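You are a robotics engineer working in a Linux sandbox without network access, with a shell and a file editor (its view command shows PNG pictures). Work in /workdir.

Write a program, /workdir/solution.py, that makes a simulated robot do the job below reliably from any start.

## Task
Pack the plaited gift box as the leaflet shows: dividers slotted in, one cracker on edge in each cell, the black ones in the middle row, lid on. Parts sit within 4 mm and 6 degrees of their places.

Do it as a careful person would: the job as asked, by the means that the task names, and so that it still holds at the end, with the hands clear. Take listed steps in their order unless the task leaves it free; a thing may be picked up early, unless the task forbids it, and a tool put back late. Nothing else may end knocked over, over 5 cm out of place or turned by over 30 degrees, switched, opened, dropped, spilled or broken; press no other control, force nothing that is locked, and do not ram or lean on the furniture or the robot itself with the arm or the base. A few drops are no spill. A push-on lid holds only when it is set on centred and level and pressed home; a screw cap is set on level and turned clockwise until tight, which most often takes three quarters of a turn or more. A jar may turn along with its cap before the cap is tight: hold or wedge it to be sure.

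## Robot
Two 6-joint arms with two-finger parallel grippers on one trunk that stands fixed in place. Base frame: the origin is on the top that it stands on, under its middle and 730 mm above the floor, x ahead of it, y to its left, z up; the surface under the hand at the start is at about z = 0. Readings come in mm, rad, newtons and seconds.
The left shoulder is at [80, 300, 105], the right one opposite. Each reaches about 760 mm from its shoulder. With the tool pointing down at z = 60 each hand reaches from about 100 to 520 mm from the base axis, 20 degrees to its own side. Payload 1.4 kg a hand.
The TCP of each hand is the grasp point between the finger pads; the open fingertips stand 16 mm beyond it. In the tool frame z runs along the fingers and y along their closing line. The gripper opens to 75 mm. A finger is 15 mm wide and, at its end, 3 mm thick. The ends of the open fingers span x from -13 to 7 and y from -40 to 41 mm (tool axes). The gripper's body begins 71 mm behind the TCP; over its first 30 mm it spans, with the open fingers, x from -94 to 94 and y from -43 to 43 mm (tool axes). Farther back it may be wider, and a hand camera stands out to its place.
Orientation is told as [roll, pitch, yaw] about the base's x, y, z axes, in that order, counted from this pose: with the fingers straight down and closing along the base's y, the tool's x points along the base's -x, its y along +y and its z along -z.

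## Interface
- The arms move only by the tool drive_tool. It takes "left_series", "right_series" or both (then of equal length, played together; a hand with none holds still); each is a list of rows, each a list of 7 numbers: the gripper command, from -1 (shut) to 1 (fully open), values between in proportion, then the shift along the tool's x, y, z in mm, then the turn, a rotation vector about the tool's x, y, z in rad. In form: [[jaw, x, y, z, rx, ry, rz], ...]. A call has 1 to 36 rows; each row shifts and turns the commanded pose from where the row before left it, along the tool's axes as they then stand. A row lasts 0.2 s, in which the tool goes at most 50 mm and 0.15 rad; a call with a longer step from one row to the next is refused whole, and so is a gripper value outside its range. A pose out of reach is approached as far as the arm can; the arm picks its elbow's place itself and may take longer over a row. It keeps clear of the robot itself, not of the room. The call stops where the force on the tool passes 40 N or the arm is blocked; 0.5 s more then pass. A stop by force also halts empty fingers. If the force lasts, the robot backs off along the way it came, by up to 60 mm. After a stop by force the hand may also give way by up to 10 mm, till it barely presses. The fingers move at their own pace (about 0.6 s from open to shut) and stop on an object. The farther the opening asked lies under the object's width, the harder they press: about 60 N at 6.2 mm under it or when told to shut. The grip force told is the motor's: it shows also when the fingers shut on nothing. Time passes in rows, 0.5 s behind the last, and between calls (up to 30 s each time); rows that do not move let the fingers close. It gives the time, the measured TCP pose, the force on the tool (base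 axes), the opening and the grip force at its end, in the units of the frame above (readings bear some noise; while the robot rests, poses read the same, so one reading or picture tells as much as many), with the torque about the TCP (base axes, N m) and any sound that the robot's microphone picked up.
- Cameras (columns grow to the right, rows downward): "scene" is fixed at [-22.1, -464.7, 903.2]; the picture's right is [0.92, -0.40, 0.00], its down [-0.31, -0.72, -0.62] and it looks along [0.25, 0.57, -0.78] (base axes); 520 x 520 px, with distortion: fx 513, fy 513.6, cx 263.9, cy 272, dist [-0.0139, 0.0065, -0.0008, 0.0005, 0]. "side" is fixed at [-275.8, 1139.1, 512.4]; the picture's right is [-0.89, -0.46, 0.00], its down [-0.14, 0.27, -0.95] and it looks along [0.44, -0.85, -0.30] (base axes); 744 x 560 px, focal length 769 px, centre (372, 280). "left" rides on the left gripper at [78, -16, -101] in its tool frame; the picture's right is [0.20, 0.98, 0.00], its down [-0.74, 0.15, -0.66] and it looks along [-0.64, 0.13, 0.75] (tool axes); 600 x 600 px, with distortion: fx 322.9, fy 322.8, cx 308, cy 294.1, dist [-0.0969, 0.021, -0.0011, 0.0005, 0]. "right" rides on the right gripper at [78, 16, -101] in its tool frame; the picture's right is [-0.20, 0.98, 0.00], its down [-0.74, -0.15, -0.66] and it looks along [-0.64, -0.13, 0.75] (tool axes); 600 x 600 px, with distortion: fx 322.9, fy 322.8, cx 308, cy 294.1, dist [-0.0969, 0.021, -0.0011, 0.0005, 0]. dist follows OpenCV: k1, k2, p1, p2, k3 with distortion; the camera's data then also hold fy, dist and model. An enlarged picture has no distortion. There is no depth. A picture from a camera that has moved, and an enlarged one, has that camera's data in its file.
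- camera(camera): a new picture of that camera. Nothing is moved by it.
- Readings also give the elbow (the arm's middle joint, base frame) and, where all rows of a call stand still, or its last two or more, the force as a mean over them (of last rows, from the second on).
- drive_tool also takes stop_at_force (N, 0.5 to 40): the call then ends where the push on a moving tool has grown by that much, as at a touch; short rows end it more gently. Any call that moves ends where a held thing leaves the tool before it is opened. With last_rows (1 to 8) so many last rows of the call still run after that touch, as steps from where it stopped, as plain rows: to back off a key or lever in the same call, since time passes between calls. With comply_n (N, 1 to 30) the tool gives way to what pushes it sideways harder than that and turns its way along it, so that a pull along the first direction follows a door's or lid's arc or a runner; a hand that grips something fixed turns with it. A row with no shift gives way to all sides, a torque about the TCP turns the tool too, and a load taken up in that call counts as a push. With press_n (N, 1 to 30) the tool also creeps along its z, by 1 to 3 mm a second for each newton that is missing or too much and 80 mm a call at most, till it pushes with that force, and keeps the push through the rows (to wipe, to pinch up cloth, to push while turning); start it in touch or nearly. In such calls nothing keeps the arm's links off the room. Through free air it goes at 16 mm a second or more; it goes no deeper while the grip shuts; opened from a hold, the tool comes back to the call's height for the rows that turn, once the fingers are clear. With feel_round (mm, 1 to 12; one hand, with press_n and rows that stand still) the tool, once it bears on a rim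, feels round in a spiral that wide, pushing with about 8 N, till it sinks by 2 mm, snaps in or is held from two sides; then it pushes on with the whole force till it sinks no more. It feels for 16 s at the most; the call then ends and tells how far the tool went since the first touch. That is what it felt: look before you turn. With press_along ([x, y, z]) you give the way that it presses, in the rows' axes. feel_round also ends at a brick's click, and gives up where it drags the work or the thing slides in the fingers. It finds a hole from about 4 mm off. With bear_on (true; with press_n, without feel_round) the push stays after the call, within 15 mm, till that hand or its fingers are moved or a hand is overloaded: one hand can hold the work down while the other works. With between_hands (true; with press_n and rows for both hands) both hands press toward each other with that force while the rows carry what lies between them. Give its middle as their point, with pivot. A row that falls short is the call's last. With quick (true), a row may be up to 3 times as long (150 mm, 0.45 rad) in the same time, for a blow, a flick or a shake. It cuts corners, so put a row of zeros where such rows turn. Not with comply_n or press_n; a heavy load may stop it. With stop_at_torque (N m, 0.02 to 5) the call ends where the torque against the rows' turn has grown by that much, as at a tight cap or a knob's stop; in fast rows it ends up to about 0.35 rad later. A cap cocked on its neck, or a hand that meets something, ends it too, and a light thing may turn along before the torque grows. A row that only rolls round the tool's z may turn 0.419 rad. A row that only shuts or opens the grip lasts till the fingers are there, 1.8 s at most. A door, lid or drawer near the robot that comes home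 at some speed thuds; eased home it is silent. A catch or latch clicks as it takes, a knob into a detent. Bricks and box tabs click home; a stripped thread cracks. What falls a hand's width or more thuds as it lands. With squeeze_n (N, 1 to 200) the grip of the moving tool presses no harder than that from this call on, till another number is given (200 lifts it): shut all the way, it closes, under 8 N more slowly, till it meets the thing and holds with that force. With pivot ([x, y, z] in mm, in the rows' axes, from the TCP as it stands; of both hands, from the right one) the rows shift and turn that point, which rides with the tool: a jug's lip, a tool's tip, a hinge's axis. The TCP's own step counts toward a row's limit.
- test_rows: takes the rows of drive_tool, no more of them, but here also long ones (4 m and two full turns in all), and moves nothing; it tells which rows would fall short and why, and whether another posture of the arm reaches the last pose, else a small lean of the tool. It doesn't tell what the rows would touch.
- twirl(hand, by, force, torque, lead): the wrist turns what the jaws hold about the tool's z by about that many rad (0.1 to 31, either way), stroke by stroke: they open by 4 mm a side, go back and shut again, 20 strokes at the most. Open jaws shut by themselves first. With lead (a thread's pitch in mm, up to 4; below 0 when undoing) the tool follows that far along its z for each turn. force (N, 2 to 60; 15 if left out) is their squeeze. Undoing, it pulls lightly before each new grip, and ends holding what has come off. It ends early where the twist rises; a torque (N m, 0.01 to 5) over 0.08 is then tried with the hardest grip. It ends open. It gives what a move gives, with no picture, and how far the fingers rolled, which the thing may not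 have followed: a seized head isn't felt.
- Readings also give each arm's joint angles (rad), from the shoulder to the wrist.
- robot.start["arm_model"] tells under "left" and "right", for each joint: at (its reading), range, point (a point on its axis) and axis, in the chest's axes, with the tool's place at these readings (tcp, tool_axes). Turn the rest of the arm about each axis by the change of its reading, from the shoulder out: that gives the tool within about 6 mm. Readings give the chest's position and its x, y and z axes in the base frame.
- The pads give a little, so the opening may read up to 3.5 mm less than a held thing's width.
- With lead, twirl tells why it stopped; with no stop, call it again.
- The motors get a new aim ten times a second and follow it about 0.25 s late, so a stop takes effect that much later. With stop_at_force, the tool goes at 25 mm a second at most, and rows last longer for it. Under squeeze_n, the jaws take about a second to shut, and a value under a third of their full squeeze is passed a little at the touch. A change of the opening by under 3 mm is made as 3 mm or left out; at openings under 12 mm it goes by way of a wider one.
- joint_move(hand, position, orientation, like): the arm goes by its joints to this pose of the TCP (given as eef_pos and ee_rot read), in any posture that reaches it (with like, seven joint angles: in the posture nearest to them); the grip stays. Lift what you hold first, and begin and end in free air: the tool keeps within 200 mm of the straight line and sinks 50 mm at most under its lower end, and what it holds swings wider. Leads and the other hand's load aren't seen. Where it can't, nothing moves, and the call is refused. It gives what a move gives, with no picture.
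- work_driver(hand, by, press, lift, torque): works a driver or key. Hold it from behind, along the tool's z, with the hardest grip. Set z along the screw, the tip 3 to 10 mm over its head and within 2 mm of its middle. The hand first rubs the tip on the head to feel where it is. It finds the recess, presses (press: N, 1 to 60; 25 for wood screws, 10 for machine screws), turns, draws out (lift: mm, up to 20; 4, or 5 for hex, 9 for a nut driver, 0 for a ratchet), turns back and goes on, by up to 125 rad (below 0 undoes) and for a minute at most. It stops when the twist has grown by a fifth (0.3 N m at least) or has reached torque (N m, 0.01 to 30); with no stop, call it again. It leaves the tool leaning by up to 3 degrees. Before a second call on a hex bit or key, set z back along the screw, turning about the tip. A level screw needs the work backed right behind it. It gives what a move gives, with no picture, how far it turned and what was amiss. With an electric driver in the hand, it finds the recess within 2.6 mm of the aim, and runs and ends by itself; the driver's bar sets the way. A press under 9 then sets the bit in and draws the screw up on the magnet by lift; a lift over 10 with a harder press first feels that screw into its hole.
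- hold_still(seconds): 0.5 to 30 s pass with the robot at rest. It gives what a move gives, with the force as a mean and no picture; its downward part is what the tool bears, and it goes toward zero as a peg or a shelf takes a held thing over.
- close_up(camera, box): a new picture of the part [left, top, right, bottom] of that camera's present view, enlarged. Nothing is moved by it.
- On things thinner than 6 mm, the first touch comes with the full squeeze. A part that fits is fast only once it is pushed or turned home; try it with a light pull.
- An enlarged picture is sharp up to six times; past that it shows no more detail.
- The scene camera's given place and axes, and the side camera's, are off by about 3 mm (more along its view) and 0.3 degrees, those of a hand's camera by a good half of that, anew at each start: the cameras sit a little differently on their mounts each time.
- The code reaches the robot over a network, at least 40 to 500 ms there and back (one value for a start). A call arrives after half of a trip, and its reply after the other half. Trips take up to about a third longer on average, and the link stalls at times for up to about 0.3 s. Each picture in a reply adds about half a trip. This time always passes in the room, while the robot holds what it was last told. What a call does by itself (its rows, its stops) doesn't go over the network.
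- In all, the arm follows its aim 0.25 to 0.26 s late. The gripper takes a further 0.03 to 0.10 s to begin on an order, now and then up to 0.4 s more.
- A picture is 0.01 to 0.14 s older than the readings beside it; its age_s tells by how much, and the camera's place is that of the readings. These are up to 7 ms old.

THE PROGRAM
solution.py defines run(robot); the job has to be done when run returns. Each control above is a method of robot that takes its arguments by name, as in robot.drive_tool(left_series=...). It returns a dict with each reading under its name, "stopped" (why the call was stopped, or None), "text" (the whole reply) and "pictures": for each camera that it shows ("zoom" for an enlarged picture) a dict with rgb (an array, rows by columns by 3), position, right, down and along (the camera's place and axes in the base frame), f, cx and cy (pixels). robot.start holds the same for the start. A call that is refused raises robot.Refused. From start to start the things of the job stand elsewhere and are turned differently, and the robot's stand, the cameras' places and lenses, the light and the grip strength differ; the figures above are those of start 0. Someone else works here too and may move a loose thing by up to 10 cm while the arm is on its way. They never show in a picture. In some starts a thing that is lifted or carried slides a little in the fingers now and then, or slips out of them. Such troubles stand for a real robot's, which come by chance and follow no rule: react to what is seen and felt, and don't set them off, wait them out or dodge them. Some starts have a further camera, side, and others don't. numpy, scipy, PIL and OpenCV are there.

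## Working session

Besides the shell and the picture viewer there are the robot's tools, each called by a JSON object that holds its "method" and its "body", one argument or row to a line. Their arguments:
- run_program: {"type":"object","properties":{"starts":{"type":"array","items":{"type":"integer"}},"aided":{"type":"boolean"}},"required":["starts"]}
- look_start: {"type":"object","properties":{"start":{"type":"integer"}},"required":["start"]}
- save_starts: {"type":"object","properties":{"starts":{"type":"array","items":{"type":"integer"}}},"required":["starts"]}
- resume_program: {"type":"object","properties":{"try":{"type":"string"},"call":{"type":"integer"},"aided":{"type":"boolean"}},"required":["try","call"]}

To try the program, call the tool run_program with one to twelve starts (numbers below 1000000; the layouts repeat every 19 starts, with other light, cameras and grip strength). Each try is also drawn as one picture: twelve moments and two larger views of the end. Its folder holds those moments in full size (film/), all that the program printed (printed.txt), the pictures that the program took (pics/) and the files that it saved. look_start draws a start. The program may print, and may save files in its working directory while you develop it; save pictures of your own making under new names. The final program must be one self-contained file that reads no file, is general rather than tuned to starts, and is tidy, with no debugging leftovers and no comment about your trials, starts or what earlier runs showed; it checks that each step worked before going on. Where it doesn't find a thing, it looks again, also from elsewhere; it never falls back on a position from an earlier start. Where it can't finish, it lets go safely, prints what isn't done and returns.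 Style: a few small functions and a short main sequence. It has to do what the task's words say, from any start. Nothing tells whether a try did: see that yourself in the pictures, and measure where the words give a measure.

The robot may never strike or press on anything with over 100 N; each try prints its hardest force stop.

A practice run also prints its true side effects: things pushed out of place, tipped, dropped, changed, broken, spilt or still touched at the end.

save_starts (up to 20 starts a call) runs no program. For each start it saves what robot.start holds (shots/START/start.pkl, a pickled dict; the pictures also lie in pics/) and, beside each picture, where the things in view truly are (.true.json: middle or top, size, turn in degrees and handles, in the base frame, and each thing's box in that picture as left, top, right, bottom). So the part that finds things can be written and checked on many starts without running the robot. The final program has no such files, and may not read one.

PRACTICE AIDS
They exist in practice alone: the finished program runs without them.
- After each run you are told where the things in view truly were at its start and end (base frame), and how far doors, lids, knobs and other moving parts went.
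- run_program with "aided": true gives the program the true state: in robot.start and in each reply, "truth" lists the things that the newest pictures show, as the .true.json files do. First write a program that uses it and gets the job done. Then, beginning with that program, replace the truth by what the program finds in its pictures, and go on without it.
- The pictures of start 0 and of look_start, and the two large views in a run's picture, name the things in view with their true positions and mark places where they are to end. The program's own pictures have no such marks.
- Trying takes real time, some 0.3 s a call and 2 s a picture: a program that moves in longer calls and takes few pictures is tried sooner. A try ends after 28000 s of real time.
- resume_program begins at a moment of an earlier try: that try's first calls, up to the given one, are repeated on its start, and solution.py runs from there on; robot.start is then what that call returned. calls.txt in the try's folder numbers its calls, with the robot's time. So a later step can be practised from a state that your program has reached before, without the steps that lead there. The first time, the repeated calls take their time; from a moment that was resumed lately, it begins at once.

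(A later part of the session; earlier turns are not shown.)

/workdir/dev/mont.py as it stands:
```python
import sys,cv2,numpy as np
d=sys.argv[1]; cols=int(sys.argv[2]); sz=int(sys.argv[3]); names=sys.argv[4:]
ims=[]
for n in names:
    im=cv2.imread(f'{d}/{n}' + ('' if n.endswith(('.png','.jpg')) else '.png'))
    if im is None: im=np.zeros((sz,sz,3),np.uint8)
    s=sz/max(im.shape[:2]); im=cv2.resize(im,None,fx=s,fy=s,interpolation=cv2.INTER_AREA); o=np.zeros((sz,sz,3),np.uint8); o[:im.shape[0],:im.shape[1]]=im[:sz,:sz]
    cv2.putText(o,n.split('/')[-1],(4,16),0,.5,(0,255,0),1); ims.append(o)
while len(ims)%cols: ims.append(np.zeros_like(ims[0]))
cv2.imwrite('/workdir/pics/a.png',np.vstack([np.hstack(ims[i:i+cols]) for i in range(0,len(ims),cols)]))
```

{"method": "run_program", "body": {
  "starts": [100,101,102,103,104,105,106,107,108,109,110,111],
  "aided": true
}}

```text
start 100: the program ran to its end; ended at 850 s after 638 calls; force stops 0; side effects: none; picture: runs/030_start100/film.png
truly, at the start (base frame, mm): plaited lid middle [436.0, -359.0, 36.0], turned -91.0 degrees; long cream divider middle [463.0, 155.0, 27.0], turned -96.0 degrees; long cream divider middle [501.0, 151.0, 27.0], turned -96.0 degrees; short brown divider middle [425.0, 159.0, 27.0], turned -96.0 degrees; black fried cracker middle [162.0, 143.0, 38.0], turned -115.0 degrees; yellow fried cracker middle [212.0, 119.0, 38.0], turned -115.0 degrees; pink fried cracker middle [263.0, 95.0, 38.0], turned -115.0 degrees; pink fried cracker middle [199.0, -292.0, 38.0], turned -95.0 degrees; black fried cracker middle [255.0, -297.0, 38.0], turned -95.0 degrees; yellow fried cracker middle [311.0, -302.0, 38.0], turned -95.0 degrees; clear lid middle [445.0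, 340.0, 13.0], turned -90.0 degrees; orange crank wheel middle [308.0, 295.0, 23.0], turned -90.0 degrees; white gear middle [320.0, 390.0, 6.0], turned -90.0 degrees; cooling stand middle [255.0, -297.0, 17.0], turned -95.0 degrees; slotted block middle [463.0, 155.0, 9.0], turned -96.0 degrees; brass bush middle [235.0, 320.0, 5.0], turned -90.0 degrees
truly, at the end (base frame, mm): plaited lid middle [291.0, -81.0, 78.0], turned 90.0 degrees; long cream divider middle [308.0, -81.0, 32.0], turned -90.0 degrees; long cream divider middle [272.0, -81.0, 32.0], turned -90.0 degrees; short brown divider middle [290.0, -81.0, 32.0], turned 0.0 degrees; black fried cracker middle [289.0, -40.0, 44.0], turned -90.0 degrees; yellow fried cracker middle [326.0, -40.0, 44.0], turned -90.0 degrees; pink fried cracker middle [254.0, -40.0, 44.0], turned -90.0 degrees; pink fried cracker middle [254.0, -121.0, 44.0], turned 90.0 degrees; black fried cracker middle [290.0, -120.0, 44.0], turned -91.0 degrees; yellow fried cracker middle [325.0, -120.0, 44.0], turned -90.0 degrees

start 101: the program ran to its end; ended at 694 s after 592 calls; force stops 0; side effects: none; picture: runs/030_start101/film.png
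truly, at the start (base frame, mm): plaited lid middle [431.0, -603.0, 36.0], turned -64.0 degrees; long cream divider middle [453.0, -160.0, 27.0], turned -121.0 degrees; long cream divider middle [486.0, -179.0, 27.0], turned -121.0 degrees; short brown divider middle [421.0, -140.0, 27.0], turned -121.0 degrees; black fried cracker middle [166.0, -141.0, 38.0], turned -97.0 degrees; yellow fried cracker middle [222.0, -148.0, 38.0], turned -97.0 degrees; pink fried cracker middle [277.0, -155.0, 38.0], turned -97.0 degrees; pink fried cracker middle [165.0, -576.0, 38.0], turned -121.0 degrees; black fried cracker middle [213.0, -605.0, 38.0], turned -121.0 degrees; yellow fried cracker middle [261.0, -633.0, 38.0], turned -121.0 degrees; blue gear bridge middle [405.0, 311.0, 19.0], turned -90.0 degrees; spinner base middle [295.0, 311.0, 77.0], turned -90.0 degrees; green axle cap middle [480.0, 240.0, 9.0], turned -90.0 degrees; plaited gift box middle [290.0, -380.0, 32.0], turned -90.0 degrees; small yellow gear middle [485.0, 170.0, 12.0], turned -90.0 degrees; slotted block middle [453.0, -160.0, 9.0], turned -121.0 degrees
truly, at the end (base frame, mm): plaited lid middle [292.0, -382.0, 78.0], turned -90.0 degrees; long cream divider middle [309.0, -382.0, 32.0], turned 90.0 degrees; long cream divider middle [274.0, -382.0, 32.0], turned 90.0 degrees; short brown divider middle [292.0, -381.0, 32.0], turned -180.0 degrees; black fried cracker middle [291.0, -339.0, 44.0], turned 90.0 degrees; yellow fried cracker middle [326.0, -341.0, 44.0], turned 90.0 degrees; pink fried cracker middle [257.0, -340.0, 44.0], turned 90.0 degrees; pink fried cracker middle [255.0, -423.0, 44.0], turned -90.0 degrees; black fried cracker middle [292.0, -421.0, 44.0],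 turned -90.0 degrees

start 102: the program ran to its end; ended at 800 s after 505 calls; force stops 0; side effects: none; picture: runs/030_start102/film.png
truly, at the start (base frame, mm): plaited lid middle [461.0, -299.0, 36.0], turned -87.0 degrees; long cream divider middle [441.0, 134.0, 27.0], turned -79.0 degrees; long cream divider middle [478.0, 141.0, 27.0], turned -79.0 degrees; short brown divider middle [404.0, 127.0, 27.0], turned -79.0 degrees; black fried cracker middle [182.0, 162.0, 38.0], turned -96.0 degrees; yellow fried cracker middle [237.0, 156.0, 38.0], turned -96.0 degrees; pink fried cracker middle [293.0, 150.0, 38.0], turned -96.0 degrees; pink fried cracker middle [233.0, -325.0, 38.0], turned -57.0 degrees; black fried cracker middle [280.0, -294.0, 38.0], turned -57.0 degrees; yellow fried cracker middle [327.0, -263.0, 38.0], turned -57.0 degrees; clear lid middle [445.0, 340.0, 13.0], turned -90.0 degrees; orange crank wheel middle [308.0, 295.0, 23.0], turned -90.0 degrees; cooling stand middle [280.0, -294.0, 17.0], turned -57.0 degrees; white gear middle [320.0, 390.0, 6.0], turned -90.0 degrees; brass bush middle [235.0, 320.0, 5.0], turned -90.0 degrees; slotted block middle [441.0, 134.0, 9.0], turned -79.0 degrees
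truly, at the end (base frame, mm): plaited lid middle [461.0, -299.0, 36.0], turned -87.0 degrees; long cream divider middle [309.0, -81.0, 32.0], turned -90.0 degrees; long cream divider middle [274.0, -81.0, 32.0], turned -90.0 degrees; short brown divider middle [292.0, -82.0, 32.0], turned 0.0 degrees; black fried cracker middle [290.0, -42.0, 44.0], turned -90.0 degrees; yellow fried cracker middle [327.0, -40.0, 43.0], turned -90.0 degrees; pink fried cracker middle [294.0, 152.0, 39.0], turned -96.0 degrees; pink fried cracker middle [233.0, -325.0, 38.0], turned -57.0 degrees; black fried cracker middle [291.0, -122.0, 43.0], turned 90.0 degrees; yellow fried cracker middle [326.0, -122.0, 43.0], turned 90.0 degrees
pink Slipped() [293. 154. 100.]; [([294.0, 152.0, 39.0], -96.0, 90), ([233.0, -325.0, 38.0], -57.0, 90)]

start 103: the program ran to its end; ended at 858 s after 619 calls; force stops 0; side effects: none; picture: runs/030_start103/film.png
truly, at the start (base frame, mm): plaited lid middle [446.0, -130.0, 36.0], turned -93.0 degrees; long cream divider middle [449.0, 124.0, 27.0], turned -101.0 degrees; long cream divider middle [486.0, 116.0, 27.0], turned -101.0 degrees; short brown divider middle [411.0, 131.0, 27.0], turned -101.0 degrees; black fried cracker middle [232.0, 200.0, 38.0], turned -122.0 degrees; yellow fried cracker middle [280.0, 170.0, 38.0], turned -122.0 degrees; pink fried cracker middle [327.0, 140.0, 38.0], turned -122.0 degrees; pink fried cracker middle [204.0, -206.0, 38.0], turned -106.0 degrees; black fried cracker middle [258.0, -221.0, 38.0], turned -106.0 degrees; yellow fried cracker middle [312.0, -237.0, 38.0], turned -106.0 degrees; orange crank wheel middle [308.0, 345.0, 23.0], turned -90.0 degrees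; clear lid middle [445.0, 390.0, 13.0], turned -90.0 degrees; cooling stand middle [258.0, -221.0, 17.0], turned -106.0 degrees; white gear middle [320.0, 440.0, 6.0], turned -90.0 degrees; cooling stand middle [280.0, 170.0, 17.0], turned -122.0 degrees; slotted block middle [449.0, 124.0, 9.0], turned -101.0 degrees
truly, at the end (base frame, mm): plaited lid middle [290.0, -30.0, 78.0], turned -90.0 degrees; long cream divider middle [307.0, -29.0, 32.0], turned -90.0 degrees; long cream divider middle [272.0, -29.0, 32.0], turned -90.0 degrees; short brown divider middle [290.0, -30.0, 32.0], turned 0.0 degrees; black fried cracker middle [290.0, 9.0, 44.0], turned 91.0 degrees; yellow fried cracker middle [323.0, 11.0, 44.0], turned -90.0 degrees; pink fried cracker middle [254.0, 9.0, 44.0], turned 91.0 degrees; pink fried cracker middle [254.0, -71.0, 44.0], turned -90.0 degrees; black fried cracker middle [291.0, -71.0, 44.0], turned -89.0 degrees; yellow fried cracker middle [327.0, -70.0, 44.0], turned -90.0 degrees

start 104: the program ran to its end; ended at 638 s after 592 calls; force stops 0; side effects: none; picture: runs/030_start104/film.png
truly, at the start (base frame, mm): plaited lid middle [442.0, -306.0, 36.0], turned -97.0 degrees; long cream divider middle [453.0, 121.0, 27.0], turned -88.0 degrees; long cream divider middle [491.0, 122.0, 27.0], turned -88.0 degrees; short brown divider middle [415.0, 119.0, 27.0], turned -88.0 degrees; black fried cracker middle [134.0, 72.0, 38.0], turned -81.0 degrees; yellow fried cracker middle [190.0, 80.0, 38.0], turned -81.0 degrees; pink fried cracker middle [245.0, 89.0, 38.0], turned -81.0 degrees; pink fried cracker middle [220.0, -317.0, 38.0], turned -66.0 degrees; black fried cracker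 middle [271.0, -294.0, 38.0], turned -66.0 degrees; yellow fried cracker middle [322.0, -271.0, 38.0], turned -66.0 degrees; clear lid middle [445.0, 340.0, 13.0], turned -90.0 degrees; orange crank wheel middle [308.0, 295.0, 23.0], turned -90.0 degrees; white gear middle [320.0, 390.0, 6.0], turned -90.0 degrees; cooling stand middle [271.0, -294.0, 17.0], turned -66.0 degrees; brass bush middle [235.0, 320.0, 5.0], turned -90.0 degrees; slotted block middle [453.0, 121.0, 9.0], turned -88.0 degrees
truly, at the end (base frame, mm): plaited lid middle [292.0, -82.0, 78.0], turned -90.0 degrees; long cream divider middle [309.0, -82.0, 32.0], turned -90.0 degrees; long cream divider middle [274.0, -82.0, 32.0], turned -90.0 degrees; short brown divider middle [292.0, -82.0, 32.0], turned 0.0 degrees; black fried cracker middle [291.0, -40.0, 44.0], turned -90.0 degrees; yellow fried cracker middle [326.0, -42.0, 44.0], turned -90.0 degrees; pink fried cracker middle [255.0, -42.0, 44.0], turned -90.0 degrees; pink fried cracker middle [255.0, -120.0, 44.0], turned 90.0 degrees; black fried cracker middle [290.0, -120.0, 44.0], turned 90.0 degrees; yellow fried cracker middle [325.0, -121.0, 44.0], turned 90.0 degrees

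start 105: the program ran to its end; ended at 357 s after 237 calls; force stops 0; side effects: none; picture: runs/030_start105/film.png
truly, at the start (base frame, mm): plaited lid middle [446.0, -217.0, 36.0], turned -96.0 degrees; long cream divider middle [459.0, 114.0, 27.0], turned -80.0 degrees; long cream divider middle [496.0, 121.0, 27.0], turned -80.0 degrees; short brown divider middle [421.0, 108.0, 27.0], turned -80.0 degrees; black fried cracker middle [139.0, 152.0, 38.0], turned -58.0 degrees; yellow fried cracker middle [186.0, 182.0, 38.0], turned -58.0 degrees; pink fried cracker middle [234.0, 212.0, 38.0], turned -58.0 degrees; pink fried cracker middle [180.0, -187.0, 38.0], turned -120.0 degrees; black fried cracker middle [229.0, -215.0, 38.0], turned -120.0 degrees; yellow fried cracker middle [277.0, -243.0, 38.0], turned -120.0 degrees; orange crank wheel middle [308.0, 345.0, 23.0], turned -90.0 degrees; clear lid middle [445.0, 390.0, 13.0], turned -90.0 degrees; white gear middle [320.0, 440.0, 6.0], turned -90.0 degrees; brass bush middle [235.0, 370.0, 5.0], turned -90.0 degrees; cooling stand middle [229.0, -215.0, 17.0], turned -120.0 degrees; slotted block middle [459.0, 114.0, 9.0], turned -80.0 degrees
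truly, at the end (base frame, mm): plaited lid middle [446.0, -217.0, 36.0], turned -96.0 degrees; long cream divider middle [308.0, -32.0, 32.0], turned -90.0 degrees; long cream divider middle [273.0, -32.0, 32.0], turned -90.0 degrees; short brown divider middle [291.0, -32.0, 32.0], turned 0.0 degrees; black fried cracker middle [140.0, 151.0, 38.0], turned -58.0 degrees; yellow fried cracker middle [186.0, 182.0, 39.0], turned -58.0 degrees; pink fried cracker middle [234.0, 212.0, 38.0], turned -58.0 degrees; pink fried cracker middle [180.0, -187.0, 38.0], turned -120.0 degrees; black fried cracker middle [229.0, -215.0, 38.0], turned -120.0 degrees; yellow fried cracker middle [277.0, -243.0, 38.0], turned -120.0 degrees
black Slipped() [143. 146. 107.]; [([140.0, 151.0, 38.0], -58.0, 90), ([229.0, -215.0, 38.0], -120.0, 90)]

start 106: the program ran to its end; ended at 805 s after 564 calls; force stops 0; side effects: none; picture: runs/030_start106/film.png
truly, at the start (base frame, mm): plaited lid middle [472.0, -98.0, 36.0], turned -91.0 degrees; long cream divider middle [451.0, 209.0, 27.0], turned -100.0 degrees; long cream divider middle [489.0, 203.0, 27.0], turned -100.0 degrees; short brown divider middle [414.0, 216.0, 27.0], turned -100.0 degrees; black fried cracker middle [127.0, 131.0, 38.0], turned -68.0 degrees; yellow fried cracker middle [179.0, 152.0, 38.0], turned -68.0 degrees; pink fried cracker middle [231.0, 173.0, 38.0], turned -68.0 degrees; pink fried cracker middle [246.0, -217.0, 38.0], turned -97.0 degrees; black fried cracker middle [302.0, -224.0, 38.0], turned -97.0 degrees; yellow fried cracker middle [358.0, -230.0, 38.0], turned -97.0 degrees; orange crank wheel middle [308.0, 345.0, 23.0], turned -90.0 degrees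; slotted block middle [451.0, 209.0, 9.0], turned -100.0 degrees; clear lid middle [445.0, 390.0, 13.0], turned -90.0 degrees; cooling stand middle [302.0, -224.0, 17.0], turned -97.0 degrees; white gear middle [320.0, 440.0, 6.0], turned -90.0 degrees; brass bush middle [235.0, 370.0, 5.0], turned -90.0 degrees
truly, at the end (base frame, mm): plaited lid middle [490.0, -73.0, 36.0], turned -92.0 degrees; long cream divider middle [309.0, -32.0, 32.0], turned -90.0 degrees; long cream divider middle [273.0, -31.0, 32.0], turned -90.0 degrees; short brown divider middle [291.0, -32.0, 32.0], turned 0.0 degrees; black fried cracker middle [289.0, 9.0, 44.0], turned -90.0 degrees; yellow fried cracker middle [325.0, 8.0, 44.0], turned -90.0 degrees; pink fried cracker middle [256.0, 7.0, 43.0], turned -90.0 degrees; pink fried cracker middle [255.0, -70.0, 43.0], turned -90.0 degrees; black fried cracker middle [291.0, -72.0, 44.0], turned -90.0 degrees; yellow fried cracker middle [327.0, -71.0, 43.0], turned -90.0 degrees
lid Slipped() [163. 156. 160.]; [([490.0, -73.0, 36.0], -92.0, 0)]

start 107: the program ran to its end; ended at 858 s after 780 calls; force stops 0; side effects: none; picture: runs/030_start107/film.png
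truly, at the start (base frame, mm): plaited lid middle [446.0, -273.0, 36.0], turned -101.0 degrees; long cream divider middle [463.0, 43.0, 27.0], turned -80.0 degrees; long cream divider middle [500.0, 50.0, 27.0], turned -80.0 degrees; short brown divider middle [425.0, 36.0, 27.0], turned -80.0 degrees; black fried cracker middle [228.0, 155.0, 38.0], turned -76.0 degrees; yellow fried cracker middle [282.0, 168.0, 38.0], turned -76.0 degrees; pink fried cracker middle [336.0, 182.0, 38.0], turned -76.0 degrees; pink fried cracker middle [181.0, -328.0, 38.0], turned -72.0 degrees; black fried cracker middle [235.0, -311.0, 38.0], turned -72.0 degrees; yellow fried cracker middle [288.0, -294.0, 38.0], turned -72.0 degrees; clear lid middle [445.0, 340.0, 13.0], turned -90.0 degrees; orange crank wheel middle [308.0, 295.0, 23.0], turned -90.0 degrees; white gear middle [320.0, 390.0, 6.0], turned -90.0 degrees; brass bush middle [235.0, 320.0, 5.0], turned -90.0 degrees; cooling stand middle [282.0, 168.0, 17.0], turned -76.0 degrees; cooling stand middle [235.0, -311.0, 17.0], turned -72.0 degrees
truly, at the end (base frame, mm): plaited lid middle [455.0, -263.0, 36.0], turned -107.0 degrees; long cream divider middle [309.0, -81.0, 32.0], turned -90.0 degrees; long cream divider middle [274.0, -82.0, 32.0], turned -90.0 degrees; short brown divider middle [292.0, -82.0, 32.0], turned 1.0 degrees; black fried cracker middle [292.0, -39.0, 44.0], turned -90.0 degrees; yellow fried cracker middle [325.0, -43.0, 44.0], turned -90.0 degrees; pink fried cracker middle [257.0, -40.0, 44.0], turned -89.0 degrees; pink fried cracker middle [257.0, -126.0, 43.0], turned -90.0 degrees; black fried cracker middle [290.0, -121.0, 44.0], turned 91.0 degrees; yellow fried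 cracker middle [326.0, -121.0, 44.0], turned 90.0 degrees
lid Slipped() [179. 105. 157.]; [([455.0, -263.0, 36.0], -107.0, 0)]

start 108: the program ran to its end; ended at 810 s after 584 calls; force stops 0; side effects: none; picture: runs/030_start108/film.png
truly, at the start (base frame, mm): plaited lid middle [453.0, -162.0, 36.0], turned -99.0 degrees; long cream divider middle [444.0, 61.0, 27.0], turned -94.0 degrees; long cream divider middle [482.0, 58.0, 27.0], turned -94.0 degrees; short brown divider middle [406.0, 64.0, 27.0], turned -94.0 degrees; black fried cracker middle [225.0, 144.0, 38.0], turned -95.0 degrees; yellow fried cracker middle [281.0, 139.0, 38.0], turned -95.0 degrees; pink fried cracker middle [337.0, 135.0, 38.0], turned -95.0 degrees; pink fried cracker middle [202.0, -291.0, 38.0], turned -121.0 degrees; black fried cracker middle [250.0, -320.0, 38.0], turned -121.0 degrees; yellow fried cracker middle [298.0, -349.0, 38.0], turned -121.0 degrees; clear lid middle [445.0, 340.0, 13.0], turned -90.0 degrees; orange crank wheel middle [308.0, 295.0, 23.0], turned -90.0 degrees; white gear middle [320.0, 390.0, 6.0], turned -90.0 degrees; cooling stand middle [250.0, -320.0, 17.0], turned -121.0 degrees; brass bush middle [235.0, 320.0, 5.0], turned -90.0 degrees; red rubber pad middle [245.0, 395.0, 5.0], turned -90.0 degrees
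truly, at the end (base frame, mm): plaited lid middle [291.0, -82.0, 78.0], turned -90.0 degrees; long cream divider middle [308.0, -82.0, 32.0], turned -90.0 degrees; long cream divider middle [273.0, -82.0, 32.0], turned -90.0 degrees; short brown divider middle [291.0, -81.0, 32.0], turned 0.0 degrees; black fried cracker middle [291.0, -40.0, 44.0], turned -90.0 degrees; yellow fried cracker middle [327.0, -38.0, 44.0], turned -90.0 degrees; pink fried cracker middle [256.0, -39.0, 44.0], turned -90.0 degrees; pink fried cracker middle [255.0, -121.0, 44.0], turned -90.0 degrees; black fried cracker middle [290.0, -119.0, 44.0], turned -90.0 degrees; yellow fried cracker middle [326.0, -120.0, 44.0], turned -90.0 degrees

start 109: the program ran to its end; ended at 295 s after 200 calls; force stops 0; side effects: gf black0 is still touched; picture: runs/030_start109/film.png
truly, at the start (base frame, mm): plaited lid middle [437.0, -190.0, 36.0], turned -75.0 degrees; long cream divider middle [463.0, 172.0, 27.0], turned -78.0 degrees; long cream divider middle [500.0, 180.0, 27.0], turned -78.0 degrees; short brown divider middle [426.0, 164.0, 27.0], turned -78.0 degrees; black fried cracker middle [161.0, 236.0, 38.0], turned -89.0 degrees; yellow fried cracker middle [217.0, 238.0, 38.0], turned -89.0 degrees; pink fried cracker middle [273.0, 239.0, 38.0], turned -89.0 degrees; pink fried cracker middle [193.0, -200.0, 38.0], turned -66.0 degrees; black fried cracker middle [244.0, -178.0, 38.0], turned -66.0 degrees; yellow fried cracker middle [295.0, -155.0, 38.0], turned -66.0 degrees; orange crank wheel middle [308.0, 395.0, 23.0], turned -90.0 degrees; slotted block middle [463.0, 172.0, 9.0], turned -78.0 degrees; clear lid middle [445.0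, 440.0, 13.0], turned -90.0 degrees; cooling stand middle [217.0, 238.0, 17.0], turned -89.0 degrees; cooling stand middle [244.0, -178.0, 17.0], turned -66.0 degrees; brass bush middle [235.0, 420.0, 5.0], turned -90.0 degrees
truly, at the end (base frame, mm): plaited lid middle [437.0, -190.0, 36.0], turned -75.0 degrees; long cream divider middle [309.0, 19.0, 32.0], turned -90.0 degrees; long cream divider middle [274.0, 19.0, 32.0], turned -90.0 degrees; short brown divider middle [291.0, 20.0, 32.0], turned 0.0 degrees; black fried cracker middle [272.0, 251.0, 105.0], turned -109.0 degrees; yellow fried cracker middle [217.0, 238.0, 38.0], turned -89.0 degrees; pink fried cracker middle [274.0, 238.0, 38.0], turned -89.0 degrees; pink fried cracker middle [193.0, -200.0, 38.0], turned -66.0 degrees; black fried cracker middle [244.0, -178.0, 38.0], turned -66.0 degrees; yellow fried cracker middle [295.0, -155.0, 38.0], turned -66.0 degrees; cooling stand middle [217.0, 238.0, 17.0], turned -89.0 degrees; orange crank wheel middle [308.0, 395.0, 23.0], turned -90.0 degrees; brass bush middle [235.0, 420.0, 5.0], turned -90.0 degrees; slotted block middle [463.0, 172.0, 9.0], turned -78.0 degrees; plaited gift box middle [291.0, 19.0, 32.0], turned -90.0 degrees; white gear middle [320.0, 490.0, 6.0], turned -90.0 degrees
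black Lost(<<run_path>.Thing object at 0x7fc18 [165. 227. 137.];

start 110: the program ran to its end; ended at 422 s after 254 calls; force stops 0; side effects: gf black0 broken; picture: runs/030_start110/film.png
truly, at the start (base frame, mm): plaited lid middle [456.0, -377.0, 36.0], turned 81.0 degrees; long cream divider middle [450.0, -138.0, 27.0], turned -92.0 degrees; long cream divider middle [488.0, -139.0, 27.0], turned -92.0 degrees; short brown divider middle [412.0, -137.0, 27.0], turned -92.0 degrees; black fried cracker middle [239.0, -180.0, 38.0], turned -63.0 degrees; yellow fried cracker middle [289.0, -154.0, 38.0], turned -63.0 degrees; pink fried cracker middle [339.0, -128.0, 38.0], turned -63.0 degrees; pink fried cracker middle [138.0, -570.0, 38.0], turned -119.0 degrees; black fried cracker middle [188.0, -597.0, 38.0], turned -119.0 degrees; yellow fried cracker middle [237.0, -624.0, 38.0], turned -119.0 degrees; blue gear bridge middle [405.0, 311.0, 19.0], turned -90.0 degrees; spinner base middle [295.0, 311.0, 77.0], turned -90.0 degrees; green axle cap middle [480.0, 240.0, 9.0], turned -90.0 degrees; plaited gift box middle [290.0, -380.0, 32.0], turned -90.0 degrees; small yellow gear middle [485.0, 170.0, 12.0], turned -90.0 degrees; slotted block middle [450.0, -138.0, 9.0], turned -92.0 degrees
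truly, at the end (base frame, mm): plaited lid middle [456.0, -377.0, 36.0], turned 81.0 degrees; long cream divider middle [308.0, -381.0, 32.0], turned 90.0 degrees; long cream divider middle [273.0, -381.0, 32.0], turned 90.0 degrees; short brown divider middle [290.0, -380.0, 32.0], turned -180.0 degrees; black fried cracker middle [-8000.0, -1300.0, -60730.0], turned -62.0 degrees; yellow fried cracker middle [289.0, -153.0, 39.0], turned -63.0 degrees; pink fried cracker middle [339.0, -128.0, 39.0], turned -65.0 degrees; pink fried cracker middle [138.0, -570.0, 38.0], turned -119.0 degrees; black fried cracker middle [188.0, -597.0, 38.0], turned -119.0 degrees; yellow fried cracker middle [237.0, -624.0, 38.0], turned -119.0 degrees
black Trouble('it could not be taken') [ 245. -174.   69.];

start 111: the program ran to its end; ended at 652 s after 487 calls; force stops 0; side effects: gf pink0 broken; picture: runs/030_start111/film.png
truly, at the start (base frame, mm): plaited lid middle [420.0, -230.0, 36.0], turned -90.0 degrees; long cream divider middle [385.0, 186.0, 27.0], turned -93.0 degrees; long cream divider middle [423.0, 184.0, 27.0], turned -93.0 degrees; short brown divider middle [347.0, 188.0, 27.0], turned -93.0 degrees; black fried cracker middle [172.0, 220.0, 38.0], turned -112.0 degrees; yellow fried cracker middle [224.0, 199.0, 38.0], turned -112.0 degrees; pink fried cracker middle [276.0, 178.0, 38.0], turned -112.0 degrees; pink fried cracker middle [206.0, -266.0, 38.0], turned -70.0 degrees; black fried cracker middle [258.0, -247.0, 38.0], turned -70.0 degrees; yellow fried cracker middle [311.0, -227.0, 38.0], turned -70.0 degrees; clear lid middle [395.0, 390.0, 13.0], turned -90.0 degrees; slotted block middle [385.0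, 186.0, 9.0], turned -93.0 degrees; cooling stand middle [258.0, -247.0, 17.0], turned -70.0 degrees; orange crank wheel middle [258.0, 345.0, 23.0], turned -90.0 degrees; white gear middle [270.0, 440.0, 6.0], turned -90.0 degrees; cooling stand middle [224.0, 199.0, 17.0], turned -112.0 degrees
truly, at the end (base frame, mm): plaited lid middle [420.0, -230.0, 36.0], turned -90.0 degrees; long cream divider middle [258.0, -32.0, 32.0], turned -90.0 degrees; long cream divider middle [223.0, -32.0, 32.0], turned -90.0 degrees; short brown divider middle [241.0, -32.0, 32.0], turned 0.0 degrees; black fried cracker middle [240.0, 9.0, 43.0], turned -90.0 degrees; yellow fried cracker middle [275.0, 7.0, 43.0], turned -90.0 degrees; pink fried cracker middle [-8050.0, 1050.0, -60730.0], turned -112.0 degrees; pink fried cracker middle [206.0, -266.0, 38.0], turned -70.0 degrees; black fried cracker middle [241.0, -73.0, 44.0], turned 90.0 degrees; yellow fried cracker middle [274.0, -73.0, 43.0], turned 90.0 degrees
pink Trouble('it could not be taken') [279. 179.  69.];
```

```bash
cd /workdir/runs; for s in 110 111; do echo == $s; grep -v 'fing\|scan\|  fit' 030_start$s/log.txt | grep -B12 -m1 'crash' | cut -c1-150; done; echo == 109;  grep -v 'fing\|scan' 030_start109/log.txt | grep -B6 -m1 'TROUBLE' | cut -c1-250; for s in 102 105 106 107; do echo == $s; grep -v 'fing\|scan\|  fit' 030_start$s/log.txt | grep -B4 -m1 'Slipped' | cut -c1-170; done; grep SLACK 030*/log.txt
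```

```text
== 110
  r t306 n1 sum [ 0.7 -1.2  7.2] at [ 243.8 -173.6   82.8] F [1.3, 1.2, 1.4] op 43.0 0.3  
  r t308 n1 sum [1.2 0.6 6.1] at [ 245.1 -174.4   77.3] F [-0.1, 1.3, 0.2] op 43.0 0.0  
  r t310 n1 sum [1.7 0.2 8.8] at [ 244.7 -173.5   68.7] F [0.4, 1.4, 0.5] op 43.0 0.1  
  r t312 n1 sum [-0.  -1.3  0. ] at [ 245.  -172.9   68.2] F [1.1, -0.4, -0.5] op 43.0 0.0  
  r t314 n1 sum [-0.  -1.2  0. ] at [ 244.8 -172.6   68.8] F [0.5, -0.5, -0.3] op 43.0 0.0  
  r t316 n1 sum [-0.  -1.1  0. ] at [ 243.6 -173.5   68. ] F [0.1, 0.3, -0.6] op 43.0 0.1  
GRIP [ 1.1 -0.4  1.3  1.2 -0.7  0.5] mount [0.2 0.1 1.9] 70
  r t318 n1 sum [0. 0. 0.] at [ 243.4 -173.    68.2] F [-0.2, -0.9, -0.8] op 29.1 0.1  
  r t320 n1 sum [0. 0. 0.] at [ 243.1 -173.    68.3] F [0.1, -0.1, -0.4] op 26.0 0.0  
  r t322 n1 sum [0. 0. 0.] at [ 243.1 -172.8   68.3] F [0.0, -0.9, -0.7] op 23.1 0.6  
  r t323 n1 sum [0. 0. 0.] at [ 243.1 -172.7   68.3] F [0.3, -0.3, 1.0] op 28.1 0.0  
  r t324 n1 sum [0. 0. 0.] at [ 243.  -172.7   68.3] F [0.0, 0.1, 0.6] op 25.2 0.0  
  r t326 n1 sum [0. 0. 0.] at [ 243.6 -172.9   68.3] F [-0.8, -0.5, -1.3] op 22.4 0.0 stopped in row 1 (right hand): the held thing left the tool; the
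== 111
  l t556 n1 sum [6.6 6.2 6.7] at [278.5 178.4 104.7] F [-1.2, 0.0, -0.6] op 42.8 0.1  
  l t558 n1 sum [3.3 1.2 8.4] at [281.3 178.4  97.8] F [1.0, -1.3, 0.7] op 42.8 0.0  
  l t559 n1 sum [ 1.5 -1.7  7. ] at [280.3 179.4  89.6] F [0.2, 0.0, 0.0] op 42.8 0.1  
  l t561 n1 sum [ 0.6 -0.4  6.9] at [280.  180.2  82.8] F [1.3, 0.1, -0.9] op 42.8 0.1  
  l t562 n1 sum [ 0.6 -0.   7. ] at [281.3 178.9  77.3] F [0.0, 0.4, 0.3] op 42.8 0.1  
  l t564 n1 sum [ 1.3 -1.8  7.8] at [279.9 180.2  68.5] F [-1.8, 1.0, 0.3] op 42.8 0.1  
GRIP [ 0.  -0.5  1.1  0.3 -0.1 -0.3] mount [-0.1  0.8  1.7] 78
  l t566 n1 sum [0. 0. 0.] at [279.1 178.9  68.3] F [-0.2, 0.2, 0.4] op 28.8 0.0  
  l t567 n1 sum [0. 0. 0.] at [279.5 179.5  68.1] F [-0.3, 0.0, -0.7] op 25.8 0.0  
  l t568 n1 sum [0. 0. 0.] at [279.4 179.4  68.1] F [0.1, 0.2, 0.5] op 23.2 1.1  
  l t569 n1 sum [0. 0. 0.] at [279.4 179.3  68.1] F [-0.1, 0.1, 0.6] op 28.1 0.2  
  l t570 n1 sum [0. 0. 0.] at [279.3 179.3  68.1] F [0.6, -0.5, -0.2] op 25.1 0.1  
  l t572 n1 sum [0. 0. 0.] at [279.  179.4  68.1] F [0.6, -0.3, 0.3] op 21.8 0.0 stopped in row 1 (left hand): the held thing left the tool; the comma
== 109
  r t283 n1 sum [0. 0. 0.] at [165.4 225.5  73.1] F [0.0, 0.0, -0.7] op 27.9 0.1  
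  r t284 n1 sum [0. 0. 0.] at [165.3 225.6  73.3] F [-0.3, 0.2, -0.2] op 25.1 0.0  
  r t286 n1 sum [0. 0. 0.] at [165.3 225.6  73.2] F [0.3, -0.1, -0.8] op 22.7 4.6  
  r t287 n5 sum [-18.3  -0.2 -29.8] at [165.6 225.6 110.8] F [-1.1, -4.5, -1.1] op 22.7 4.4  
  r t289 n10 sum [ 128.7 -114.8 -145. ] at [164.5 225.  135.1] F [-0.7, -3.6, -2.1] op 22.7 4.4  
   fit 082 short          sc 0.00 n 0 d [0. 0. 0.] [0. 0. 0.]
TROUBLE black Lost(<<run_path>.Thing object at 0x7fc186ae9cc0>)
== 102
  l t760 n1 sum [0. 0. 0.] at [291.9 154.4  68.4] F [0.0, -0.3, 0.0] op 25.0 0.0  
  l t762 n1 sum [0. 0. 0.] at [291.9 154.4  68.3] F [-1.4, -0.7, -0.1] op 22.7 4.5  
SLACK 22.1 0.1
  l t767 n5 sum [ -8.4  -1.  -34. ] at [292.5 153.7 100.3] F [0.3, 0.0, -0.1] op 22.1 0.1  
TROUBLE pink Slipped()
== 105
  r t318 n1 sum [0. 0. 0.] at [143.2 144.9  73.5] F [0.6, -0.6, -0.5] op 25.0 0.0  
  r t319 n1 sum [0. 0. 0.] at [143.  145.   73.6] F [-0.1, 0.1, 0.0] op 22.7 3.9  
SLACK 22.1 0.0
  r t324 n5 sum [-11.    0.6 -33.2] at [142.6 145.5 106.8] F [-0.1, 0.3, 0.4] op 22.1 0.0  
TROUBLE black Slipped()
== 106
  l t752 n1 sum [0. 0. 0.] at [119.9 664.2 253.6] F [0.8, 0.3, -0.5] op 74.8 0.0  
  l t761 n38 sum [ 209.2 -859.6 -100.8] at [162.8 151.2 160.5] F [-0.7, -0.2, -0.5] op 74.8 0.1  
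      T lid(182,-68,73)y-91 t0
  r t766 n9 sum [-77.9 185.8 -34.9] at [419.1 -69.9 176.5] F [-0.5, -1.1, -0.1] op 0.0 40.8 stopped in row 5 (right hand): the held thing left the tool; the commanded pos
TROUBLE lid Slipped()
== 107
  l t809 n1 sum [0. 0. 0.] at [108.4 655.3 261.4] F [0.0, -0.1, -0.5] op 75.0 0.1  
  l t817 n36 sum [ 190.9 -882.3  -72.5] at [174.9 104.5 149.5] F [0.9, 0.4, 0.6] op 75.0 0.0  
      T lid(155,-193,64)y-101 t0
  r t821 n10 sum [-199.3  162.   -36.7] at [ 419.6 -213.1  172.4] F [1.6, 0.0, 1.3] op 0.0 46.6 stopped in row 5 (right hand): the held thing left the tool; the commanded
TROUBLE lid Slipped()
030_start102/log.txt:SLACK 22.1 0.1
030_start105/log.txt:SLACK 22.1 0.0
030_start110/log.txt:SLACK 21.4 0.0
030_start110/log.txt:SLACK 21.4 0.1
030_start110/log.txt:SLACK 21.4 0.0
030_start111/log.txt:SLACK 21.8 0.1
030_start111/log.txt:SLACK 21.8 0.1
030_start111/log.txt:SLACK 21.8 0.1
```

```bash
cd /workdir; for s in 110 111; do t=$( [ $s = 110 ] && echo 31[6-9]\\\|32[0-9] || echo 56[4-9]\\\|57[0-4]); grep " \($t\)\.[0-9] s" runs/030_start$s/calls.txt | tr '\n' ';'; echo; done
cat > solution.py <<'E'
import numpy as np, collections
def run(robot):
    def jaw(w,**k):
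        return robot.drive_tool(right_series=[[w/37.5-1,0,0,0,0,0,0]],**k)
    r=jaw(43)
    for stroke in (3,5,10):
        D=[];T=[]
        for k in range(70):
            r=jaw(22.15+stroke); a=r['right_opening']; t=r['clock']
            r=jaw(22.15); D.append(round(r['right_opening']-(a+round(22.15-a)),1)); T.append(round(r['clock']-t,1))
        print(stroke,sorted(collections.Counter(D).items()),sorted(collections.Counter(T).items()))
E
```

```text
187 316.1 s drive_tool;188 316.6 s close_up;189 318.5 s drive_tool;190 320.1 s drive_tool;191 321.7 s drive_tool;192 322.9 s drive_tool;193 324.0 s drive_tool;194 325.5 s drive_tool;195 326.8 s drive_tool;196 328.0 s drive_tool;197 329.1 s drive_tool;
423 564.1 s close_up;424 565.7 s drive_tool;425 567.1 s drive_tool;426 568.0 s drive_tool;427 568.9 s drive_tool;428 570.3 s drive_tool;429 571.6 s drive_tool;430 572.5 s drive_tool;431 573.9 s drive_tool;
```

{"method": "resume_program", "body": {
  "try": "030_start110",
  "call": 1
}}

```text
start 110: the program ran to its end; ended at 572 s after 421 calls; force stops 0; side effects: none; picture: runs/031_start110/film.png
truly, at the start (base frame, mm): plaited lid middle [456.0, -377.0, 36.0], turned 81.0 degrees; long cream divider middle [450.0, -138.0, 27.0], turned -92.0 degrees; long cream divider middle [488.0, -139.0, 27.0], turned -92.0 degrees; short brown divider middle [412.0, -137.0, 27.0], turned -92.0 degrees; black fried cracker middle [239.0, -180.0, 38.0], turned -63.0 degrees; yellow fried cracker middle [289.0, -154.0, 38.0], turned -63.0 degrees; pink fried cracker middle [339.0, -128.0, 38.0], turned -63.0 degrees; pink fried cracker middle [138.0, -570.0, 38.0], turned -119.0 degrees; black fried cracker middle [188.0, -597.0,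 38.0], turned -119.0 degrees; yellow fried cracker middle [237.0, -624.0, 38.0], turned -119.0 degrees; blue gear bridge middle [405.0, 311.0, 19.0], turned -90.0 degrees; spinner base middle [295.0, 311.0, 77.0], turned -90.0 degrees; green axle cap middle [480.0, 240.0, 9.0], turned -90.0 degrees; plaited gift box middle [290.0, -380.0, 32.0], turned -90.0 degrees; small yellow gear middle [485.0, 170.0, 12.0], turned -90.0 degrees; slotted block middle [450.0, -138.0, 9.0], turned -92.0 degrees
truly, at the end (base frame, mm): plaited lid middle [456.0, -377.0, 36.0], turned 81.0 degrees; long cream divider middle [450.0, -138.0, 27.0], turned -92.0 degrees; long cream divider middle [488.0, -139.0, 27.0], turned -92.0 degrees; short brown divider middle [412.0, -137.0, 27.0], turned -92.0 degrees; black fried cracker middle [239.0, -180.0, 38.0], turned -63.0 degrees; yellow fried cracker middle [289.0, -154.0, 38.0], turned -63.0 degrees; pink fried cracker middle [339.0, -128.0, 38.0], turned -63.0 degrees; pink fried cracker middle [138.0, -570.0, 38.0], turned -119.0 degrees; black fried cracker middle [188.0, -597.0, 38.0], turned -119.0 degrees; yellow fried cracker middle [237.0, -624.0, 38.0], turned -119.0 degrees; plaited gift box middle [290.0, -380.0, 32.0], turned -90.0 degrees; slotted block middle [450.0, -138.0, 9.0], turned -92.0 degrees; cooling stand middle [289.0, -154.0, 17.0], turned -63.0 degrees; leaflet middle [641.0, -355.0, 133.0], turned -90.0 degrees; orange crank wheel middle [308.0, -5.0, 23.0], turned -90.0 degrees; clear lid middle [445.0, 40.0, 13.0], turned -90.0 degrees
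3 [(-0.1, 70)] [(1.1, 20), (1.2, 8), (1.6, 31), (1.7, 11)]
5 [(-0.1, 70)] [(1.1, 11), (1.2, 7), (1.3, 36), (1.4, 14), (1.5, 1), (1.6, 1)]
10 [(-0.1, 70)] [(1.1, 15), (1.2, 1), (1.3, 33), (1.4, 19), (1.5, 1), (1.6, 1)]
```

```bash
cd /workdir; cat > solution.py <<'E'
import numpy as np, collections, time
def run(robot):
    rng=np.random.default_rng(0)
    def jaw(w,**k):
        time.sleep(rng.uniform(0.01,0.1))
        return robot.drive_tool(right_series=[[w/37.5-1,0,0,0,0,0,0]],**k)
    for stroke,aim in ((3,22.15),(5,22.15),(10,22.15),(5,21.15),(5,20.15)):
        D=[]
        for k in range(60):
            if k or stroke>3: r=jaw(aim+stroke+3); r=jaw(aim+stroke)
            r=jaw(aim); D.append(round(r['right_grasp_force']))
            if 'crash' in r['text']: print('BROKE',stroke,aim,k,D[-5:],r['right_opening']); return
        print(stroke,aim,sorted(collections.Counter(D).items()))
E
```

```text
(no output)
```

{"method": "resume_program", "body": {
  "try": "030_start110",
  "call": 193
}}

```text
start 110: the program ran to its end; ended at 326 s after 1 calls; force stops 0; side effects: gf black0 broken; picture: runs/032_start110/film.png
truly, at the start (base frame, mm): plaited lid middle [456.0, -377.0, 36.0], turned 81.0 degrees; long cream divider middle [450.0, -138.0, 27.0], turned -92.0 degrees; long cream divider middle [488.0, -139.0, 27.0], turned -92.0 degrees; short brown divider middle [412.0, -137.0, 27.0], turned -92.0 degrees; black fried cracker middle [239.0, -180.0, 38.0], turned -63.0 degrees; yellow fried cracker middle [289.0, -154.0, 38.0], turned -63.0 degrees; pink fried cracker middle [339.0, -128.0, 38.0], turned -63.0 degrees; pink fried cracker middle [138.0, -570.0, 38.0], turned -119.0 degrees; black fried cracker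 middle [188.0, -597.0, 38.0], turned -119.0 degrees; yellow fried cracker middle [237.0, -624.0, 38.0], turned -119.0 degrees; blue gear bridge middle [405.0, 311.0, 19.0], turned -90.0 degrees; spinner base middle [295.0, 311.0, 77.0], turned -90.0 degrees; green axle cap middle [480.0, 240.0, 9.0], turned -90.0 degrees; plaited gift box middle [290.0, -380.0, 32.0], turned -90.0 degrees; small yellow gear middle [485.0, 170.0, 12.0], turned -90.0 degrees; slotted block middle [450.0, -138.0, 9.0], turned -92.0 degrees
truly, at the end (base frame, mm): plaited lid middle [456.0, -377.0, 36.0], turned 81.0 degrees; long cream divider middle [308.0, -381.0, 32.0], turned 90.0 degrees; long cream divider middle [273.0, -381.0, 32.0], turned 90.0 degrees; short brown divider middle [290.0, -380.0, 32.0], turned -180.0 degrees; black fried cracker middle [-8000.0, -1300.0, -60730.0], turned -62.0 degrees; yellow fried cracker middle [289.0, -153.0, 38.0], turned -63.0 degrees; pink fried cracker middle [339.0, -128.0, 38.0], turned -64.0 degrees; pink fried cracker middle [138.0, -570.0, 38.0], turned -119.0 degrees; black fried cracker middle [188.0, -597.0, 38.0], turned -119.0 degrees; yellow fried cracker middle [237.0, -624.0, 38.0], turned -119.0 degrees; cooling stand middle [289.0, -152.0, 17.0], turned -64.0 degrees; brass bush middle [235.0, 20.0, 5.0], turned -90.0 degrees; plaited gift box middle [291.0, -380.0, 32.0], turned -90.0 degrees; slotted block middle [449.0, -138.0, 9.0], turned -92.0 degrees; red rubber pad middle [245.0, 95.0, 5.0], turned -90.0 degrees; white gear middle [320.0, 90.0, 6.0], turned -90.0 degrees
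BROKE 3 22.15 0 [0] 22.1
```

```bash
cd /workdir; for s in 110 111; do n=$(grep -B16 -m1 crash runs/030_start$s/log.txt | grep '  fit' | tail -1 | awk '{print $2}'); echo $n; cp runs/030_start$s/v$n.jpg pics/b$s.jpg; done; python3 dev/mont.py pics 2 600 b110.jpg b111.jpg; grep -B40 -m1 crash runs/030_start110/log.txt | grep -v fing | head -22 | cut -c1-140
```

```text
084
177
   fit 076 stand          sc 0.25 n 612 d [-1.  -1.3 -2.4] [0. 0. 0.]
  r t301 n1 sum [1.4 0.7 8.8] at [ 244.6 -173.7   98.1] F [0.5, 1.6, 1.1] op 43.0 0.0  
   fit 077 stand          sc 0.26 n 599 d [ 2.1 -1.3 -1.2] [ 0.2 -0.2 -0.1]
  r t303 n1 sum [0.3 2.  7.2] at [ 243.9 -171.5   91. ] F [-0.9, -1.4, 0.8] op 43.0 0.1  
   fit 078 stand          sc 0.24 n 594 d [-0.5 -0.2  1.4] [ 0.1  0.1 -0.2]
  r t306 n1 sum [ 0.7 -1.2  7.2] at [ 243.8 -173.6   82.8] F [1.3, 1.2, 1.4] op 43.0 0.3  
   fit 079 stand          sc 0.24 n 595 d [-0.1 -0.1  0.7] [-0.   0.2 -0.1]
  r t308 n1 sum [1.2 0.6 6.1] at [ 245.1 -174.4   77.3] F [-0.1, 1.3, 0.2] op 43.0 0.0  
   fit 080 stand          sc 0.26 n 579 d [-0.  -1.8 -0.8] [ 0.5 -0.4  0.2]
  r t310 n1 sum [1.7 0.2 8.8] at [ 244.7 -173.5   68.7] F [0.4, 1.4, 0.5] op 43.0 0.1  
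   fit 081 stand          sc 0.28 n 544 d [-1.5 -1.6  0.5] [ 0.3 -0.1  0.1]
  r t312 n1 sum [-0.  -1.3  0. ] at [ 245.  -172.9   68.2] F [1.1, -0.4, -0.5] op 43.0 0.0  
   fit 082 stand          sc 0.28 n 583 d [-0.9 -1.3  0.1] [ 0.5 -0.3  0.2]
  r t314 n1 sum [-0.  -1.2  0. ] at [ 244.8 -172.6   68.8] F [0.5, -0.5, -0.3] op 43.0 0.0  
   fit 083 stand          sc 0.29 n 582 d [-1.  -0.8 -0. ] [ 0.3 -0.3  0.2]
  r t316 n1 sum [-0.  -1.1  0. ] at [ 243.6 -173.5   68. ] F [0.1, 0.3, -0.6] op 43.0 0.1  
   fit 084 stand          sc 0.31 n 564 d [-0.1 -0.6 -0.1] [ 0.1 -0.1  0. ]
GRIP [ 1.1 -0.4  1.3  1.2 -0.7  0.5] mount [0.2 0.1 1.9] 70
  r t318 n1 sum [0. 0. 0.] at [ 243.4 -173.    68.2] F [-0.2, -0.9, -0.8] op 29.1 0.1  
  r t320 n1 sum [0. 0. 0.] at [ 243.1 -173.    68.3] F [0.1, -0.1, -0.4] op 26.0 0.0  
  r t322 n1 sum [0. 0. 0.] at [ 243.1 -172.8   68.3] F [0.0, -0.9, -0.7] op 23.1 0.6  
  r t323 n1 sum [0. 0. 0.] at [ 243.1 -172.7   68.3] F [0.3, -0.3, 1.0] op 28.1 0.0  
```

View /workdir/pics/a.png

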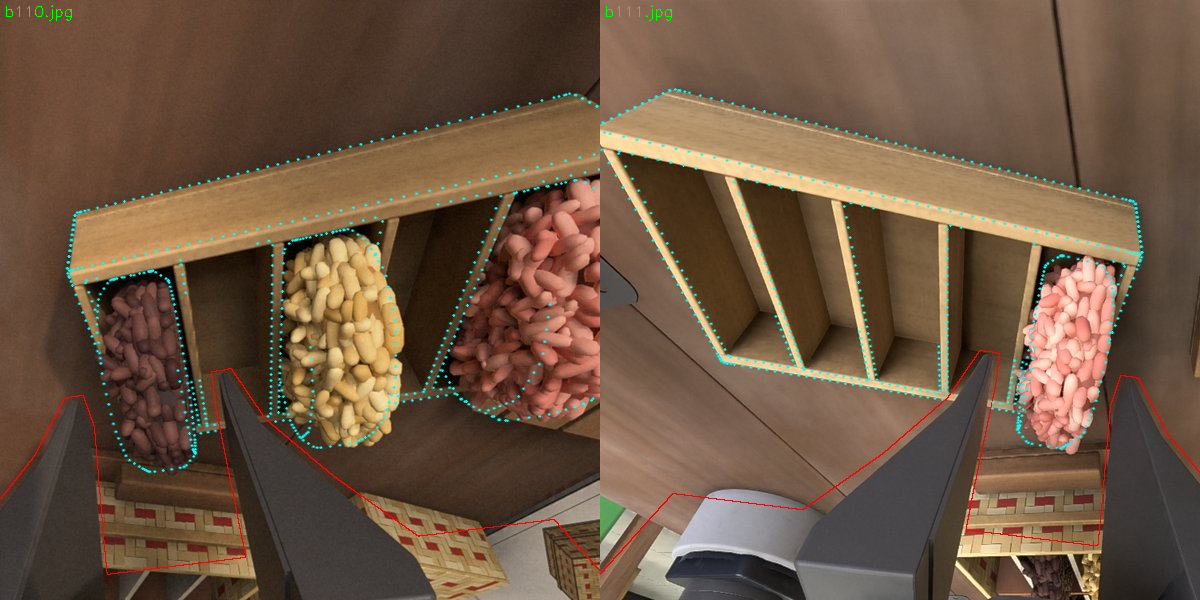

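```bash
cd /workdir; cat > solution.py <<'E'
import numpy as np, collections, time
def run(robot):
    rng=np.random.default_rng(0)
    def jaw(w,**k):
        return robot.drive_tool(right_series=[[w/37.5-1,0,0,0,0,0,0]],**k)
    for stroke,aim,n in ((12,22.15,25),(5,22.15,25),(4,22.15,25),(3,22.15,40),(12,21.15,20),(3,21.15,20),(12,20.15,20),(12,19.15,20)):
        D=[]
        for k in range(n):
            if stroke<6: r=jaw(aim+stroke+4)
            r=jaw(aim+stroke)
            r=jaw(aim); D.append(round(r['right_grasp_force']))
            if 'crash' in r['text']: print('BROKE',stroke,aim,k,D[-5:],r['right_opening']); return
        print(stroke,aim,sorted(collections.Counter(D).items()))
E
```

```text
(no output)
```

{"method": "resume_program", "body": {
  "try": "030_start110",
  "call": 193
}}

```text
start 110: the program ran to its end; ended at 327 s after 2 calls; force stops 0; side effects: gf black0 broken; picture: runs/033_start110/film.png
truly, at the start (base frame, mm): plaited lid middle [456.0, -377.0, 36.0], turned 81.0 degrees; long cream divider middle [450.0, -138.0, 27.0], turned -92.0 degrees; long cream divider middle [488.0, -139.0, 27.0], turned -92.0 degrees; short brown divider middle [412.0, -137.0, 27.0], turned -92.0 degrees; black fried cracker middle [239.0, -180.0, 38.0], turned -63.0 degrees; yellow fried cracker middle [289.0, -154.0, 38.0], turned -63.0 degrees; pink fried cracker middle [339.0, -128.0, 38.0], turned -63.0 degrees; pink fried cracker middle [138.0, -570.0, 38.0], turned -119.0 degrees; black fried cracker middle [188.0, -597.0, 38.0], turned -119.0 degrees; yellow fried cracker middle [237.0, -624.0, 38.0], turned -119.0 degrees; blue gear bridge middle [405.0, 311.0, 19.0], turned -90.0 degrees; spinner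 base middle [295.0, 311.0, 77.0], turned -90.0 degrees; green axle cap middle [480.0, 240.0, 9.0], turned -90.0 degrees; plaited gift box middle [290.0, -380.0, 32.0], turned -90.0 degrees; small yellow gear middle [485.0, 170.0, 12.0], turned -90.0 degrees; slotted block middle [450.0, -138.0, 9.0], turned -92.0 degrees
truly, at the end (base frame, mm): plaited lid middle [456.0, -377.0, 36.0], turned 81.0 degrees; long cream divider middle [308.0, -381.0, 32.0], turned 90.0 degrees; long cream divider middle [273.0, -381.0, 32.0], turned 90.0 degrees; short brown divider middle [290.0, -380.0, 32.0], turned -180.0 degrees; black fried cracker middle [-8000.0, -1300.0, -60730.0], turned -63.0 degrees; yellow fried cracker middle [288.0, -153.0, 38.0], turned -63.0 degrees; pink fried cracker middle [339.0, -128.0, 38.0], turned -64.0 degrees; pink fried cracker middle [138.0, -570.0, 38.0], turned -119.0 degrees; black fried cracker middle [188.0, -597.0, 38.0], turned -119.0 degrees; yellow fried cracker middle [237.0, -624.0, 38.0], turned -119.0 degrees; cooling stand middle [289.0, -152.0, 17.0], turned -64.0 degrees; orange crank wheel middle [308.0, -5.0, 23.0], turned -90.0 degrees; brass bush middle [235.0, 20.0, 5.0], turned -90.0 degrees; plaited gift box middle [291.0, -380.0, 32.0], turned -90.0 degrees; slotted block middle [449.0, -138.0, 9.0], turned -92.0 degrees; red rubber pad middle [245.0, 95.0, 5.0], turned -90.0 degrees
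BROKE 12 22.15 0 [0] 22.4
```

```bash
cd /workdir; cat > solution.py <<'E'
import numpy as np, collections, time
def run(robot):
    def jaw(*w,d=0,**k):
        return robot.drive_tool(right_series=[[v/37.5-1,d*(-1)**i,0,0,0,0,0] for i,v in enumerate(w)],**k)
    seen=[]
    def prepare(frac):
        for k in range(14):
            r=jaw(75,28,d=0.2); o=r['right_opening']; seen.append(o)
            if abs((o-frac+0.5)%1-0.5)<0.13: return o
    for aim in (22.7,22.5,22.3,22.1):
        D=[]
        for k in range(6):
            o=prepare(aim%1)
            if o is None: print('no',seen[-14:]); return
            r=jaw(aim); D.append((o,r['right_opening'],r['right_grasp_force']))
            if 'crash' in r['text']: print('BROKE',aim,k,D,seen[:20]); return
        print(aim,D)
    print(seen[:20],len(seen))
E
```

```text
(no output)
```

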